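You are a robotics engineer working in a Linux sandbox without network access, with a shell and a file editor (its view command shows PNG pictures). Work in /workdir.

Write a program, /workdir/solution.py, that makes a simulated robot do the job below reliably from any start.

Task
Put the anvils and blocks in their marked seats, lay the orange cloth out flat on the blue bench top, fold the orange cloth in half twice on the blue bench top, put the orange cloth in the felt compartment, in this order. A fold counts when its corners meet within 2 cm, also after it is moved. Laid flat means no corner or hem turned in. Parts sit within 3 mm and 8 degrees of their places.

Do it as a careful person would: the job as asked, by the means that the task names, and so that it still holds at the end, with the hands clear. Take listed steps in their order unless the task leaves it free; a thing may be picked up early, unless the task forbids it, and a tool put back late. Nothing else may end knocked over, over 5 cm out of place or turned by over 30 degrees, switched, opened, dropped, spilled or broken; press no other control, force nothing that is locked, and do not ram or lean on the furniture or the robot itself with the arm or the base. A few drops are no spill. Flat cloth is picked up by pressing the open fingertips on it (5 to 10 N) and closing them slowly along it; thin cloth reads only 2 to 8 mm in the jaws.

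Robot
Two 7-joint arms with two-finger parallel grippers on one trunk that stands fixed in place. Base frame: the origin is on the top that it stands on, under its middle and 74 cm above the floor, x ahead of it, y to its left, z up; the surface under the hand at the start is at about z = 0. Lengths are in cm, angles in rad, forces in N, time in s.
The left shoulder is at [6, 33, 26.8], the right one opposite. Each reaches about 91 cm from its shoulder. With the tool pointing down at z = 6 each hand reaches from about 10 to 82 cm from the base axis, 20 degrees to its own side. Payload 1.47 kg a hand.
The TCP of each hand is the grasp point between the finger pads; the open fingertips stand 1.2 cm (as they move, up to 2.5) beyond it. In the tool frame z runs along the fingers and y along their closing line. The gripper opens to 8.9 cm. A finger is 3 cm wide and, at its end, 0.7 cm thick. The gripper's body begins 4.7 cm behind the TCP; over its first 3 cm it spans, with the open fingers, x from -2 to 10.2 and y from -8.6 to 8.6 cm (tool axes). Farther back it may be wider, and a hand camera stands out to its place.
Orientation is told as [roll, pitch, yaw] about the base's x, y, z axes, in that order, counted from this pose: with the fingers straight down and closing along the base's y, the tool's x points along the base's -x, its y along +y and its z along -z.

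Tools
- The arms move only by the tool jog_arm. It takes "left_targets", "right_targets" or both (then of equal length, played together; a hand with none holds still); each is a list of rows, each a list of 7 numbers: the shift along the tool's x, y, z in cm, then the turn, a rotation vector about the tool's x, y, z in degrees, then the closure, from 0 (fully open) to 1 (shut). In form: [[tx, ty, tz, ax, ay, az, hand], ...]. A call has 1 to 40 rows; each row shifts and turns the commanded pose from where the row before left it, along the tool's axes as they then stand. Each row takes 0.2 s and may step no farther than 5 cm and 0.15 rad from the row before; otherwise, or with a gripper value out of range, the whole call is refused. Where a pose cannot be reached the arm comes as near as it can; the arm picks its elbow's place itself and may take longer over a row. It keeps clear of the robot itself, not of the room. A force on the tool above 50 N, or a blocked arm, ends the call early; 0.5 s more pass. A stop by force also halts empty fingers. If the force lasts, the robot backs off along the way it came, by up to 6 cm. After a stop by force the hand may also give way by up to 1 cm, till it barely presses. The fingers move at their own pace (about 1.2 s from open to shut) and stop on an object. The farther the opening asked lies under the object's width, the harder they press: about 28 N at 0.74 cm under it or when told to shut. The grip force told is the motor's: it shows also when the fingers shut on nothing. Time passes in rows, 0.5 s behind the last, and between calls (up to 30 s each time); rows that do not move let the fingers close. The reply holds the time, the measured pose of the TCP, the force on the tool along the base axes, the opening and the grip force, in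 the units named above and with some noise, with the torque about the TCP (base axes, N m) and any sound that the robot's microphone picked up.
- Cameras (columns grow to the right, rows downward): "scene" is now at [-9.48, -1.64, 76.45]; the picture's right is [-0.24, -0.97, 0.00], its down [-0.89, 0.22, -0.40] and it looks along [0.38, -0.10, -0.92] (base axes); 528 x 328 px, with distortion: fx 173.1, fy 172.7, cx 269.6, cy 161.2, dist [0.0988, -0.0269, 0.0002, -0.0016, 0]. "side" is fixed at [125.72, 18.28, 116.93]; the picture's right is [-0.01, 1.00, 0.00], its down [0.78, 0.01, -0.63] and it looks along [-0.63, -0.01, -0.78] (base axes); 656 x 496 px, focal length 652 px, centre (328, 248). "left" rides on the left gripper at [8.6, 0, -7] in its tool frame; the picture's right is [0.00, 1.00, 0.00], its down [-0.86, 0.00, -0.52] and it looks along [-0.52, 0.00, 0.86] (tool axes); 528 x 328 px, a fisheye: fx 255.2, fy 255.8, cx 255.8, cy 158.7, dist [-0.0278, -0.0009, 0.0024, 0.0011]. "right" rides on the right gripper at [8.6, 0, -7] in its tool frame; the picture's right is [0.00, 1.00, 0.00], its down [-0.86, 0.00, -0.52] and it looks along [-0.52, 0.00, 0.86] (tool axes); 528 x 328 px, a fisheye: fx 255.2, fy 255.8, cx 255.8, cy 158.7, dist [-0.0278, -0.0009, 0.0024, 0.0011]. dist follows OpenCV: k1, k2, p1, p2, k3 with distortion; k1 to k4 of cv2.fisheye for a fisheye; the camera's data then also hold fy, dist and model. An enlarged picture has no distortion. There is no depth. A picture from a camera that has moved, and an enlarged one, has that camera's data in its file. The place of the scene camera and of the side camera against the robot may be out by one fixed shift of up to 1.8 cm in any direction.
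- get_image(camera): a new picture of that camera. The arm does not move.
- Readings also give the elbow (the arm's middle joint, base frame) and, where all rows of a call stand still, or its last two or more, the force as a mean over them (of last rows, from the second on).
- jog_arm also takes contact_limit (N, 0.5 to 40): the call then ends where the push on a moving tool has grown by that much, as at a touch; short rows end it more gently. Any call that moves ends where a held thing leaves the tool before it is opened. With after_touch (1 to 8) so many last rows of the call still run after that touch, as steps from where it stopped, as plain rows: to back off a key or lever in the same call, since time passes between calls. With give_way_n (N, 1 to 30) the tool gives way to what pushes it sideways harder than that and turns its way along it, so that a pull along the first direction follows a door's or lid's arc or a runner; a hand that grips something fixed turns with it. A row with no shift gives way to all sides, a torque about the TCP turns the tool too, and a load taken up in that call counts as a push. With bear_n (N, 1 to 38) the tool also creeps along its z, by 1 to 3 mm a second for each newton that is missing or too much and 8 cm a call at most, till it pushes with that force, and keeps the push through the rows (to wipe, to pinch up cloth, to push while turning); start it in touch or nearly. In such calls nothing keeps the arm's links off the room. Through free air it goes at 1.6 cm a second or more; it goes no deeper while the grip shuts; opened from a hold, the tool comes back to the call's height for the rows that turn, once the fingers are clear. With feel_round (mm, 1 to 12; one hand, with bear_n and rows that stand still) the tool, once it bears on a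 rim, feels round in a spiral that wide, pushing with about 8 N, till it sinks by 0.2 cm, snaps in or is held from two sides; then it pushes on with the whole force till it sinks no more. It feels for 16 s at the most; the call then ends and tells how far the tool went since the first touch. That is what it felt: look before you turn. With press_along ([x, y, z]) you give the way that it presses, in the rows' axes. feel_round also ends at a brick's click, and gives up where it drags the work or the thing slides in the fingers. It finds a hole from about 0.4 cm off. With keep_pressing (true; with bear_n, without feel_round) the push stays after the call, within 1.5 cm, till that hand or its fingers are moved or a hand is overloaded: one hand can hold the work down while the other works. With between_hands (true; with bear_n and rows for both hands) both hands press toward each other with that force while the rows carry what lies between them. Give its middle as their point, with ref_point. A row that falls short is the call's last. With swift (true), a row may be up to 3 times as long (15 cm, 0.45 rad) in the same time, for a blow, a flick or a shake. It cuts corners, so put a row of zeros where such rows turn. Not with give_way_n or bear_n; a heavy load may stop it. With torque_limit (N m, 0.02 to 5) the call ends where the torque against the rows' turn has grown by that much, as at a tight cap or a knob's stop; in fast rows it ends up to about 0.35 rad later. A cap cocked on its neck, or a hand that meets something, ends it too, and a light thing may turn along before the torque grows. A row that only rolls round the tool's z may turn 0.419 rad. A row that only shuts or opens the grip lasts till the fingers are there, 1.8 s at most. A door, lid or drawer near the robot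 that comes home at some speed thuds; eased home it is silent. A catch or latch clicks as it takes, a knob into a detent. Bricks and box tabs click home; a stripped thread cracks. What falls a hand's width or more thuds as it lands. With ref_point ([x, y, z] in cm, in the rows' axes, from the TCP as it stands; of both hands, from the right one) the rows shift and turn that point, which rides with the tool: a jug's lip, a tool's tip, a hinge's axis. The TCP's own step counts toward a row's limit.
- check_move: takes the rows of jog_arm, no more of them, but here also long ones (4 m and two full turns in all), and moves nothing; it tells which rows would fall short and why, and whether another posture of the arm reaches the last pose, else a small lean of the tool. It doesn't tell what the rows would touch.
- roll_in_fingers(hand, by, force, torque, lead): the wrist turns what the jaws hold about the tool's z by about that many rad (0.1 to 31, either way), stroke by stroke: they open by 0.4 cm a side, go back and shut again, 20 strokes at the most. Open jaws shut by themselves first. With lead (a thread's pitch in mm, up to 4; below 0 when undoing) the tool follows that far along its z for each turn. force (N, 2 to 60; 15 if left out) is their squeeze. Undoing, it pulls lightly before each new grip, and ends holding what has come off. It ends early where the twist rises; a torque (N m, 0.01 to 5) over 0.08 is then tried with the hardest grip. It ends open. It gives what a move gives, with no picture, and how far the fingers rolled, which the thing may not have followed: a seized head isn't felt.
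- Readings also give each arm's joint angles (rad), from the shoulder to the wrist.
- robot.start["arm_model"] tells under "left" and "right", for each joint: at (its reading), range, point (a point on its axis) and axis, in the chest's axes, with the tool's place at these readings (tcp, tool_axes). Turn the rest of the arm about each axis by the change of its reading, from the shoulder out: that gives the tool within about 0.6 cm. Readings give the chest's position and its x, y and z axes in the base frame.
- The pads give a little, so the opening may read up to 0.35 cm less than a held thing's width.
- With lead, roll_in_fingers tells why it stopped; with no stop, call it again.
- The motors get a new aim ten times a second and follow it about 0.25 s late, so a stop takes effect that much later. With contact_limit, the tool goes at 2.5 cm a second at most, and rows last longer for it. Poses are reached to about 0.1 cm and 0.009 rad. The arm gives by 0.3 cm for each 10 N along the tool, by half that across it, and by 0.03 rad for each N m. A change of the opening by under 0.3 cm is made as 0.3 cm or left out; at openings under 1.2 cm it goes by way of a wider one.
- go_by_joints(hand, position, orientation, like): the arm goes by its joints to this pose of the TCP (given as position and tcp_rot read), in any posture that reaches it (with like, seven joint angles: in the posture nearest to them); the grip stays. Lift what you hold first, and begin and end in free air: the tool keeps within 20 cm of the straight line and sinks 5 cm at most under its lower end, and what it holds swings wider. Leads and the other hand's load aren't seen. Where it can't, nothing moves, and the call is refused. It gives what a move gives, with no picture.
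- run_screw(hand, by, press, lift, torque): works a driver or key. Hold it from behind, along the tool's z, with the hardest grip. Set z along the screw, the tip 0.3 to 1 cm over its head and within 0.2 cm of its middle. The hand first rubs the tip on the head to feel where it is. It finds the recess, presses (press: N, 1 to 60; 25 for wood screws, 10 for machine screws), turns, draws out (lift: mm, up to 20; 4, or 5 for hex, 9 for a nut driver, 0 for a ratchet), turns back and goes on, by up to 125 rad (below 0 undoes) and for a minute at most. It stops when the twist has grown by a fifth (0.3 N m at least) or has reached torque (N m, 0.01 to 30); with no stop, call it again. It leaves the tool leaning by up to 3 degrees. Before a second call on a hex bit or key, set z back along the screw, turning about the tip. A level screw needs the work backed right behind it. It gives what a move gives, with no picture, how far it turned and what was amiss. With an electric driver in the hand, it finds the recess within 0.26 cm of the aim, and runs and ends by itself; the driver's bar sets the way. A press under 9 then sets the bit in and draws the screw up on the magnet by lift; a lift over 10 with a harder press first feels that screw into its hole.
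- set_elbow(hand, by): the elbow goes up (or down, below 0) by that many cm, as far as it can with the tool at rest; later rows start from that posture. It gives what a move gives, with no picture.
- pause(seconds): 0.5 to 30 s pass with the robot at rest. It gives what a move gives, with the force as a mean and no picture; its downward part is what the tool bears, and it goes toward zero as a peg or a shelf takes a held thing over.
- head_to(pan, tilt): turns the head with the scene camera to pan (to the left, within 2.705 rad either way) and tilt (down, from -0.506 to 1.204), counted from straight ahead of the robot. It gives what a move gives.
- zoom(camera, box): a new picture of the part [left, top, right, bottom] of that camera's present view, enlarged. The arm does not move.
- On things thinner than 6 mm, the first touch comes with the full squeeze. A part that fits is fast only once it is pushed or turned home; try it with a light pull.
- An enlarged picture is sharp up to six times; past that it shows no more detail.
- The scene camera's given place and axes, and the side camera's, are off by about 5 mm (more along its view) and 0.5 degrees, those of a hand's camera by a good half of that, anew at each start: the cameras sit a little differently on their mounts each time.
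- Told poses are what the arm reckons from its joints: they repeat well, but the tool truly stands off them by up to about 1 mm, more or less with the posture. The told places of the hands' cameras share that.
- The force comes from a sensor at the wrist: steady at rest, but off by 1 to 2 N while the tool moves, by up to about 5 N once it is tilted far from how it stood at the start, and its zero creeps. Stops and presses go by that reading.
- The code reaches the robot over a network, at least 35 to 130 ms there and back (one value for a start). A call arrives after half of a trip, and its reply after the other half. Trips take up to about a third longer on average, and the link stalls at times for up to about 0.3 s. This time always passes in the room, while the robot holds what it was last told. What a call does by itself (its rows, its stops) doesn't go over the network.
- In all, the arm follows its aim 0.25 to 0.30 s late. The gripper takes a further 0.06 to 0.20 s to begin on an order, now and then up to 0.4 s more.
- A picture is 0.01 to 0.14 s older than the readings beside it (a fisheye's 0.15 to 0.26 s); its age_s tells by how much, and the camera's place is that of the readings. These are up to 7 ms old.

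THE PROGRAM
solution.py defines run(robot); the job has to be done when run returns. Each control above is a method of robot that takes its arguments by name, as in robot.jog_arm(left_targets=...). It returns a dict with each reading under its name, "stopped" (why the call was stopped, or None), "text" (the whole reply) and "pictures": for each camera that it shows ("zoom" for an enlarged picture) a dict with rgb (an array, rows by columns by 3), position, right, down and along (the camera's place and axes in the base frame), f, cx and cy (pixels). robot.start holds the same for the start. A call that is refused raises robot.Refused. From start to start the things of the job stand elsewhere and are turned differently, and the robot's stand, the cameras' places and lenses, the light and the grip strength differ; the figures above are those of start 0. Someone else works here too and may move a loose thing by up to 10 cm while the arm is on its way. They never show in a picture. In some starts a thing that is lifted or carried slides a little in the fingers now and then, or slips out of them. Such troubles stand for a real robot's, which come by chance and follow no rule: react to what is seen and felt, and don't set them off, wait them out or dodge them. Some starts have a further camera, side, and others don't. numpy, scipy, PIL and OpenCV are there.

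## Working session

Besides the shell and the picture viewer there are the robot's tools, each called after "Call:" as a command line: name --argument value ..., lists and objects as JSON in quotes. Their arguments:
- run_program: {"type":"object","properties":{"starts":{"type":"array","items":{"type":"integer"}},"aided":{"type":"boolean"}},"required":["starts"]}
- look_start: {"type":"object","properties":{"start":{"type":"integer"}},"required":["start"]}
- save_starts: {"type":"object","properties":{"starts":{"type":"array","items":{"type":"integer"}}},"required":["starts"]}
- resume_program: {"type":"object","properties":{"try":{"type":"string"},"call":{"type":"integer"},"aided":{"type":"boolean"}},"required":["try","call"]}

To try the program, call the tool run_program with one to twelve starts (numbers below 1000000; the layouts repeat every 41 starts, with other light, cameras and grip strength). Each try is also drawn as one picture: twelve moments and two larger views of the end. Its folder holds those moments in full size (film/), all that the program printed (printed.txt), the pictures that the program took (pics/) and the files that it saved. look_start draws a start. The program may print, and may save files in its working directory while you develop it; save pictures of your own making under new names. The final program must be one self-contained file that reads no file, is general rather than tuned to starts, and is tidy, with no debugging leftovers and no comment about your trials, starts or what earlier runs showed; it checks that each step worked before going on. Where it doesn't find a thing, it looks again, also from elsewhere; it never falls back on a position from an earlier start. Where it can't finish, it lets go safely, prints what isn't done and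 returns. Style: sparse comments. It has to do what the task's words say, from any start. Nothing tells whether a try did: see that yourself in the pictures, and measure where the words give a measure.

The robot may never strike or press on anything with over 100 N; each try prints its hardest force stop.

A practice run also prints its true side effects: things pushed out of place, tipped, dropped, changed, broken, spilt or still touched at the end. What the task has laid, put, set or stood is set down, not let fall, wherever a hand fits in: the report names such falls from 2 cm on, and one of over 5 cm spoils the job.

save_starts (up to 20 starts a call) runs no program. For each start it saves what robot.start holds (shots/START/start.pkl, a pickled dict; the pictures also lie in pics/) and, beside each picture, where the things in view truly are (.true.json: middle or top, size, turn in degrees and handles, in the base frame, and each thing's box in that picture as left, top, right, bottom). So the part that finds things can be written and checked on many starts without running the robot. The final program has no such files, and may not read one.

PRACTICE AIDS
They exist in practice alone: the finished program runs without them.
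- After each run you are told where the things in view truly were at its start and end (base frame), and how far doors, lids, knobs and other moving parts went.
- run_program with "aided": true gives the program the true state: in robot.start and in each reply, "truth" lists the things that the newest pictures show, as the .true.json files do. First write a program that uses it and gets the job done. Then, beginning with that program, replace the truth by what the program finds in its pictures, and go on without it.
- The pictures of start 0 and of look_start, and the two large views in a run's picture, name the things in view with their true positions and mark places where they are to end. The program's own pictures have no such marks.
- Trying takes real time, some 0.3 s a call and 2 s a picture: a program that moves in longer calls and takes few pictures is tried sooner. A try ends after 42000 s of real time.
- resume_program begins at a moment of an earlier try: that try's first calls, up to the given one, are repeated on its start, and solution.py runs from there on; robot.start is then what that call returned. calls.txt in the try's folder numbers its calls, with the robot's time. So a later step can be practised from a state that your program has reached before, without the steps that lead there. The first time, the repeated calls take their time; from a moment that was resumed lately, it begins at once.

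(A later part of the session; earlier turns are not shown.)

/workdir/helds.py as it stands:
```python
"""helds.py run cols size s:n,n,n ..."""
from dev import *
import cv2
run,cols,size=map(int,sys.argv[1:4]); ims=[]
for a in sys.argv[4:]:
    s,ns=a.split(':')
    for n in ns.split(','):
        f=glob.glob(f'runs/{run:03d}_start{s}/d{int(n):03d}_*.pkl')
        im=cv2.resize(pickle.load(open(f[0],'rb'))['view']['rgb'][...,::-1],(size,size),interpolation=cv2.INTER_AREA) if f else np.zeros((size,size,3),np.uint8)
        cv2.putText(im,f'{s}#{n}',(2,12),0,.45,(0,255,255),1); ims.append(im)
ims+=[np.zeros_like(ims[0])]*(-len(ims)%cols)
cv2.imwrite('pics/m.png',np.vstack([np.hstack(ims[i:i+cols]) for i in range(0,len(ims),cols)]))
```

```bash
cd /workdir; cut -c1-230 runs/042*/log.txt | grep -v " jog: [^o]*$" | grep -v "down:\|slid:\|steps:" | tail -n +13; python helds.py 42 4 400 83:7,11,13,14,15,16,18,19
```

```text
[412 92] joints: [0.855, 0.916, -0.372, 1.487, 1.375, 0.454, 0.12] [-11.34  -7.03  40.7 ]
[420 129] closed: 3.10 [(0.46, 6.0)]
[422 138] pinched: [0.19] [0.0]
[422 139] hand: #6
[427 169] peek: #7 [0.19, 0.19] [([-2.3, -3.4, -0.2]), ([3.5, 3.6, 0. ])] ([[32.2, -8.1, 17.8], [32.9, -8.0, 17.3], [26.5, 6.3, 0.3], [27.1, 7.2, 0.1]], 17.8, 0.28)
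[427 169] joints: [1.15, 0.532, -0.419, 1.772, 0.942, 0.342, -0.937] [-19.1   -2.2   49.59]
[427 170] corner: #8 left [26.27  7.11  0.  ] 0.63 -0.02 0.60 1.34 ([[32.2, -8.1, 17.8], [32.9, -8.0, 17.3], [26.5, 6.3, 0.3], [27.1, 7.2, 0.1]], 17.8, 0.28)
[432 196] peek: #9 [0.19, 0.19] [([-1.9, -2.2,  0.2]), ([3. , 2.9, 0.1])] ([[29.4, 3.7, 10.2], [29.8, 4.0, 9.6], [26.5, 6.4, 0.3], [27.1, 7.2, 0.1]], 10.2, 0.25)
[432 196] joints: [1.091, 0.593, -0.082, 1.888, 0.789, 0.009, -1.686] [-17.7   -1.23  48.22]
[432 197] corner: #10 right [26.37  7.11  0.  ] -0.02 -0.10 0.74 1.11 ([[29.4, 3.7, 10.2], [29.8, 4.0, 9.6], [26.5, 6.4, 0.3], [27.1, 7.2, 0.1]], 10.2, 0.25)
[435 211] peek: #11 [0.19, 0.19] [([-0.7, -0.2,  0.1]), ([1.7, 0.9, 0.9])] ([[27.9, 6.8, 3.3], [28.4, 7.0, 2.7], [26.4, 6.4, 0.4], [27.0, 7.2, 0.1]], 3.4, 0.25)
[435 211] joints: [0.993, 0.731, 0.068, 1.899, 0.51, -0.15, -2.046] [-14.69  -1.78  45.1 ]
[435 212] hand: #12
[439 234] peek: #13 [-0.2  0.2  2.4] [1.6 1.2 3.7] ([[28.1, 7.0, 2.8], [28.5, 6.9, 2.2], [26.2, 6.9, 0.7], [26.7, 7.7, 0.1]], 2.9, 0.25)
[443 246] joints: [1.03, 0.496, 0.026, 2.101, 0.504, -0.108, -2.014] [-19.68  -2.35  50.1 ] [-0.944, 0.527, 0.883, 2.231, -0.677, 0.674, -0.164]
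[444 250] peek: #14 ([[26.7, 7.8, 0.8], [27.0, 7.7, 0.2], [26.0, 6.7, 0.3], [26.7, 7.6, 0.1]], 2.8, 0.25)
[448 253] front: #15 right 4 SPREAD 1.59 ('ERR', 1.33) ([[26.7, 7.8, 0.8], [27.0, 7.7, 0.2], [26.0, 6.7, 0.3], [26.7, 7.6, 0.1]], 2.8, 0.25)
[456 259] reposed: right [0.501, -0.099, 0.003, 2.206, 0.005, 1.033, -1.068] None
[456 260] look: #16 251.16 [[15.4, 16.0, 14.9, 14.8], [0.6, 0.6, 0.3, 0.4], [2.0, 1.7, 1.9, 1.9]] ([[26.7, 7.8, 0.8], [27.0, 7.7, 0.2], [26.0, 6.7, 0.3], [26.7, 7.6, 0.1]], 2.8, 0.25)
[456 260] FOLDED: ('ERR', 1.33)
[456 260] ACT: st
[470 303] look: #17 253.67 [[15.1, 15.3, 16.4, 15.2], [0.3, 0.4, 0.3, 0.3], [1.9, 1.9, 1.7, 1.7]] ([[24.1, -24.6, 0.7], [24.2, -24.4, 0.1], [25.5, -25.3, 0.2], [24.6, -24.6, 0.1]], 2.6, 0.26)
[470 303] FOLDED: ('ERR', 1.57)
[470 303] edge: -26.75 [ 24.02 -25.35   0.  ] 7.20 15.75 5.63
[481 311] waiting: [0.2 0.  0.3] [0.07, 1.229, 0.059, 1.148, 1.316, 1.367, -0.78] [0.07 0.01 0.06]
[487 331] hand: #18 ([[24.8, -30.3, -0.1], [24.9, -29.8, -0.7], [26.2, -30.6, -1.0], [25.4, -29.5, -1.6]], 2.6, 0.25)
[491 346] clasped: 0.30 [0.5 0.8 3.6]
[491 346] hand: #19 ([[24.8, -30.3, 1.3], [24.7, -30.0, 1.1], [26.5, -30.9, 1.0], [26.2, -29.5, 0.7]], 2.6, 0.25)
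[500 385] peek: #20 0.30 [-0.4  0.5 -0.1] ([[23.9, -13.8, 29.3], [23.7, -13.8, 29.1], [25.6, -14.0, 28.7], [24.6, -13.5, 27.9]], 29.3, 0.1)
[505 408] peek: #21 0.30 [-0.9 -0.3 -0.2] ([[-7.1, 8.8, 23.8], [-6.9, 8.8, 23.7], [-5.8, 10.4, 23.3], [-6.8, 9.8, 22.4]], 23.8, 0.1)
[510 428] peek: #22 0.30 [-1.6 -0.5  1.6] ([[5.6, -3.8, 5.9], [5.8, -3.8, 5.8], [7.0, -2.3, 5.4], [5.9, -2.8, 4.6]], 5.9, 0.25)
[513 437] peek: #23 ([[7.6, -5.0, 2.6], [7.8, -5.2, 2.3], [8.6, -4.1, 2.1], [8.1, -4.5, 1.9]], 3.2, 0.27)
[513 437] ACT: i [ 7.35 -4.55  2.24]
[526 461] front: #24 right 4 SPREAD 1.59 ('ERR', 1.49) ([[7.6, -5.1, 2.5], [7.8, -5.2, 2.3], [8.6, -4.1, 2.0], [8.1, -4.6, 1.9]], 3.2, 0.26)
[539 470] reposed: right [0.403, -0.501, 0.0, 2.564, -0.003, 1.079, -1.169] None
[539 471] look: #25 255.94 [[15.7, 15.0, 15.7, 16.1], [0.2, 0.5, 0.9, 0.3], [1.7, 1.8, 2.2, 1.7]] ([[7.6, -5.1, 2.5], [7.8, -5.2, 2.3], [8.6, -4.1, 2.0], [8.1, -4.6, 1.9]], 3.2, 0.26)
[539 471] FOLDED: ('ERR', 1.49)
[539 471] STOWED: [8.87 9.61 1.8 ] ('ERR', 1.49)
```

View /workdir/pics/m.png

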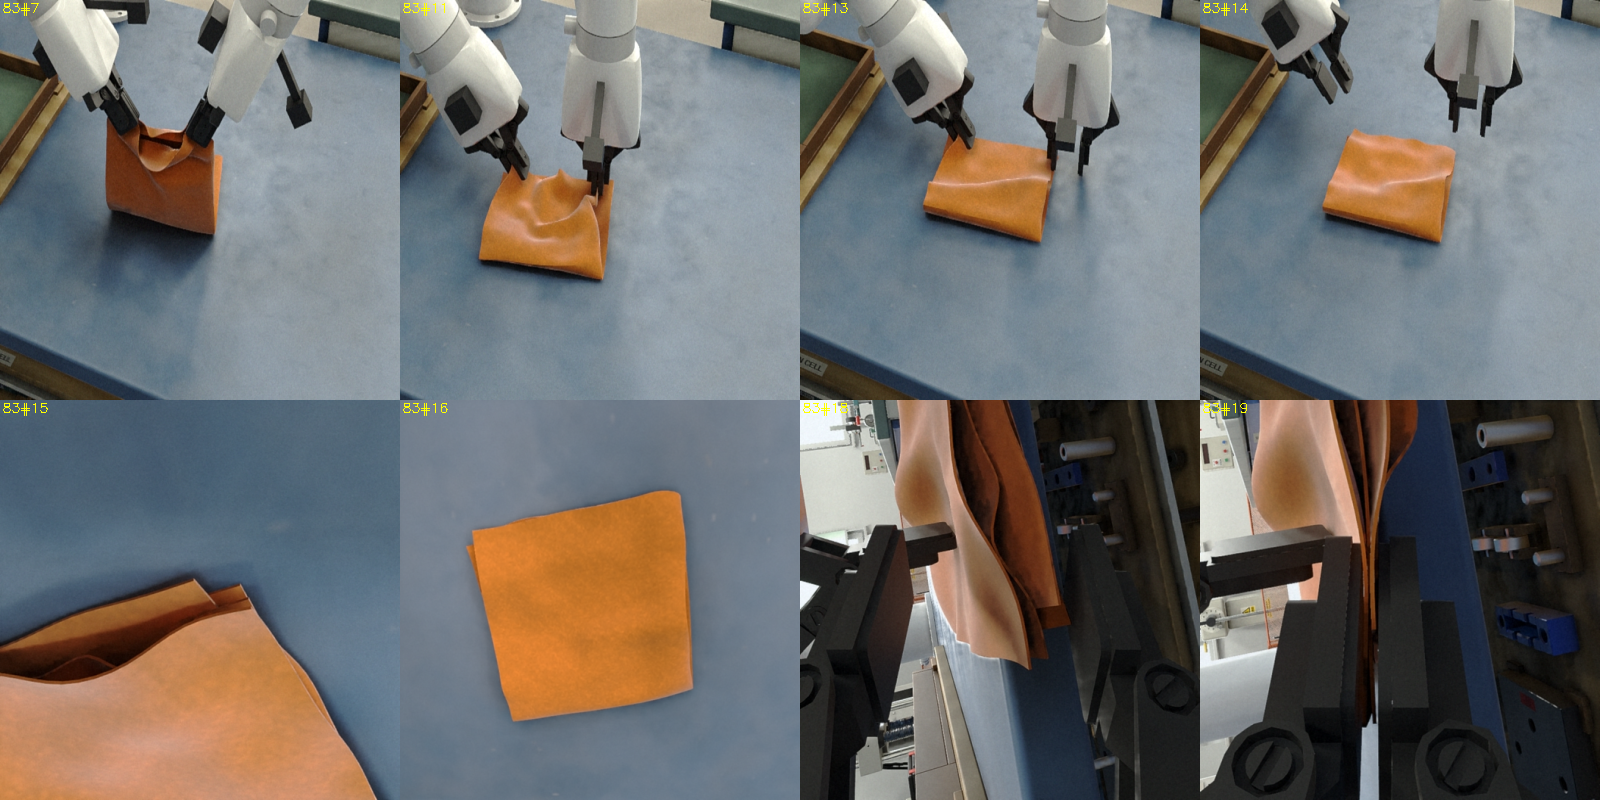

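```bash
cd /workdir; cat t23.py; python t23.py 037 | cut -c1-220
```

```text
import sys,re,numpy as np,ast,glob
np.set_printoptions(precision=1,suppress=True)
for run in sys.argv[1:]:
  for fn in sorted(glob.glob(f'runs/{run}_start*/log.txt')):
    L=[l.split('] ',1)[-1] for l in open(fn).read().split('\n') if ' jog:' not in l]
    for i,t in enumerate(L):
        if t.startswith('ACT: f1'):
            j=next((k for k in range(i+1,len(L)) if L[k].startswith(('FOLDED','TROUBLE'))),len(L)); rows=L[i:j]
            cs=[k for k,r in enumerate(rows) if r.startswith('corner')]
            if len(cs)<2: continue
            T=lambda r:np.array(ast.literal_eval(re.search(r'\((\[\[.*?\]\]), ',r)[1]))
            C=T(rows[cs[-1]]); o=np.argsort(C[:,2]); ids=sorted(o[:2],key=lambda i:C[i,0])+sorted(o[2:],key=lambda i:C[i,0])
            S=[T(r)[ids] for r in rows[cs[-1]:] if '([[' in r and not r.startswith('hand')]
            if len(S)<3: continue
            A,B,E=S[0],S[1],S[2]
            print(run,re.search(r'start(\d+)',fn)[1].rjust(3),'apex du %.1f'%((A[2,0]+A[3,0]-A[0,0]-A[1,0])/2),'bottom dv',(E-A)[:2,1],'top-bottom0',(E[2:]-A[:2])[:,:2].ravel(),'near',(E[2]-E[0]),'far',(E[3]-E[1]))
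037 103 apex du -1.1 bottom dv [-1.7 -1. ] top-bottom0 [ 0.2 -2.4  0.5 -0.2] near [ 0.3 -0.7  0.1] far [ 0.4  0.8 -0.1]
037 103 apex du 0.8 bottom dv [-0.3 -0.6] top-bottom0 [ 0.9 -1.   0.7 -0.1] near [ 0.9 -0.7 -0.1] far [ 0.9  0.5 -0.3]
037 107 apex du 0.7 bottom dv [ 0.1 -0.8] top-bottom0 [ 0.7 -0.4  0.8 -0.2] near [ 0.8 -0.5  0.3] far [0.7 0.6 0. ]
037 107 apex du 0.0 bottom dv [-1.1 -1. ] top-bottom0 [ 0.9 -0.8  0.9  0.1] near [0.6 0.3 0.6] far [0.4 1.1 0. ]
037 107 apex du 0.3 bottom dv [ 0.2 -1.1] top-bottom0 [ 0.7 -0.3  0.5 -0.1] near [ 0.6 -0.5  0. ] far [0.4 1.  1. ]
037 108 apex du -2.2 bottom dv [-3.2 -2.1] top-bottom0 [ 0.1 -1.4 -1.2 -1.7] near [-0.8  1.8  0.3] far [-2.1  0.4  1.1]
037 108 apex du -3.1 bottom dv [-3.  -1.1] top-bottom0 [ 0.3 -1.3  0.1 -2.1] near [-0.8  1.7  0.4] far [-0.7 -1.   0.9]
037 108 apex du -0.4 bottom dv [-3.5 -0.6] top-bottom0 [ 0.4 -1.4  0.8 -0.2] near [-0.2  2.1  0.3] far [0.5 0.4 0.1]
037 108 apex du -0.1 bottom dv [-3.9 -1.1] top-bottom0 [ 0.6 -1.5  0.6 -0.4] near [-0.5  2.4  0.2] far [0.6 0.7 0.2]
037 108 apex du -0.3 bottom dv [-3.6 -0.5] top-bottom0 [ 0.4 -1.3  0.6 -0.4] near [-0.5  2.3  0.2] far [0.2 0.1 0.4]
037 108 apex du 0.1 bottom dv [-4.7 -0.2] top-bottom0 [ 0.6 -1.5  0.8  0. ] near [0.  3.2 0.3] far [0.3 0.2 0.3]
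037 108 apex du 0.6 bottom dv [ 0.1 -0.6] top-bottom0 [ 1.2 -1.3  0.9  0.2] near [ 1.5 -1.4  0.6] far [0.9 0.8 0. ]
037 108 apex du -0.3 bottom dv [ 0.2 -1.2] top-bottom0 [ 0.7 -0.7  0.8  0.2] near [ 0.7 -0.9  0.1] far [0.7 1.4 0. ]
037 110 apex du -0.1 bottom dv [-0.2 -0.7] top-bottom0 [ 0.5 -0.9  0.8 -0.1] near [ 0.6 -0.7  0.5] far [0.6 0.6 0. ]
037 110 apex du 1.3 bottom dv [-1.  1.] top-bottom0 [ 1.  -0.7  1.7  5.9] near [0.7 0.3 0. ] far [0.6 4.9 0. ]
037 110 apex du -0.8 bottom dv [ 0.  -1.2] top-bottom0 [ 1.   0.2  0.3 -0.1] near [0.9 0.2 0.1] far [0.3 1.1 0.1]
037 110 apex du 0.9 bottom dv [-0.7 -0.6] top-bottom0 [ 1.  -0.8  1.1  0. ] near [ 0.9 -0.1  0.1] far [1.3 0.6 0.2]
037 111 apex du -2.3 bottom dv [-2.4 -2.9] top-bottom0 [ 0.1 -1.3 -1.7 -2. ] near [-0.6  1.1  0.1] far [-2.   0.9  0.9]
037 111 apex du -0.8 bottom dv [-3.6 -0.7] top-bottom0 [ 0.9 -3.2  0.5 -1.1] near [0.4 0.4 0.1] far [ 0.1 -0.4  0.7]
037 111 apex du -0.6 bottom dv [ 0. -1.] top-bottom0 [ 0.6 -1.   0.7 -0.3] near [ 0.9 -1.   0.1] far [0.6 0.7 0. ]
037 111 apex du -1.7 bottom dv [ 0.  -0.9] top-bottom0 [ 0.6 -0.8  0.  -0.2] near [ 0.7 -0.8  0.1] far [-0.3  0.7  0.1]
037 111 apex du -1.0 bottom dv [ 0.3 -1.2] top-bottom0 [-0.1 -0.6  1.  -0.1] near [ 0.2 -0.9  0.1] far [0.9 1.1 0.1]
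037  82 apex du 0.0 bottom dv [ 0.8 -1.2] top-bottom0 [ 0.4 -0.3  1.3 -0.5] near [ 0.6 -1.1  0.2] far [1.  0.7 0.6]
037  82 apex du -0.6 bottom dv [-0.7 -0.4] top-bottom0 [ 0.  -0.9  0.7  0.1] near [ 0.  -0.2  0.2] far [0.4 0.5 0. ]
037  83 apex du -0.1 bottom dv [ 0.1 -1.1] top-bottom0 [ 0.5 -0.5  0.8 -0.2] near [ 0.8 -0.6  0.2] far [0.5 0.9 0.1]
037  83 apex du -0.1 bottom dv [-0.5 -1.3] top-bottom0 [ 0.6 -0.7  0.4  0.1] near [ 1.2 -0.2  0. ] far [0.4 1.4 0.2]
037  84 apex du -0.4 bottom dv [-0.2 -0.5] top-bottom0 [ 0.6 -0.3  0.5  0.1] near [ 0.9 -0.1  0. ] far [0.4 0.6 0.1]
037  84 apex du -0.5 bottom dv [-0.5 -1. ] top-bottom0 [-0.3 -0.7  0.8 -0.2] near [-0.2 -0.2  0.1] far [0.5 0.8 0. ]
037  84 apex du -1.1 bottom dv [ 0.5 -1.3] top-bottom0 [-0.1 -0.3  0.7 -0.5] near [-0.2 -0.8  0. ] far [0.7 0.8 0. ]
037  84 apex du -1.0 bottom dv [-4.5 -0.4] top-bottom0 [ 1.1 -3.4  0.4  0. ] near [0.2 1.1 0.5] far [-0.1  0.4  0.1]
037  96 apex du 0.2 bottom dv [-0.1 -0.7] top-bottom0 [ 0.3 -0.7  0.3  0. ] near [ 0.3 -0.6  0.1] far [0.3 0.7 0.6]
037  96 apex du 0.5 bottom dv [-1.2 -0.5] top-bottom0 [ 0.4 -1.   0.   0.5] near [0.5 0.2 0.1] far [0.1 1.  0.1]
037  97 apex du 0.2 bottom dv [-0.5 -1.1] top-bottom0 [ 0.6 -0.7  0.9 -0.4] near [ 0.7 -0.2  0.1] far [0.8 0.7 0.2]
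037  97 apex du 0.5 bottom dv [-2.1 -1.3] top-bottom0 [ 0.2 -2.3  0.5 -0.6] near [ 0.3 -0.2  0.6] far [0.3 0.7 0. ]
037  98 apex du -0.0 bottom dv [-0.7 -0.9] top-bottom0 [ 0.8 -1.1  0.8  0. ] near [ 0.5 -0.4  0. ] far [0.8 0.9 0. ]
037  98 apex du 0.4 bottom dv [-1.  -2.2] top-bottom0 [ 0.5 -1.   0.9 -0.4] near [0.6 0.  0.2] far [0.9 1.8 0. ]
037  98 apex du -0.2 bottom dv [-0.4 -1.4] top-bottom0 [ 0.5 -0.7 -0.3 -0.5] near [ 0.8 -0.3  0.5] far [-0.4  0.9  1.7]
037  98 apex du -0.8 bottom dv [-0.1 -0.9] top-bottom0 [ 0.2 -0.7 -0.1  0. ] near [ 0.5 -0.6  0.2] far [-0.4  0.9  0.2]
```

```bash
cd /workdir; wc -l src/*.py; cat build.sh
```

```text
    43 src/_x.py
   307 src/base.py
   372 src/cloth.py
   102 src/devhooks.py
    44 src/exp1.py
    26 src/exp10.py
    30 src/exp11.py
    21 src/exp2.py
    17 src/exp3.py
   132 src/exp4.py
    59 src/exp5.py
    50 src/exp6.py
    23 src/exp7.py
    49 src/exp8.py
    15 src/exp9.py
   333 src/fold.py
    13 src/known.py
    33 src/main.py
   346 src/parts.py
    26 src/run_all.py
    27 src/run_cloth.py
    10 src/run_parts.py
    44 src/run_res.py
   168 src/shapes.py
   171 src/spread.py
   269 src/survey.py
   181 src/vision.py
  2911 total
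#!/bin/bash
# usage: build.sh main-file [more modules]
cd /workdir/src
m=$1
C="cloth.py spread.py fold.py"
cat base.py shapes.py vision.py survey.py parts.py $C main.py devhooks.py $m.py > ../solution.py
python -m pyflakes ../solution.py 2>/dev/null || python -m py_compile ../solution.py
```

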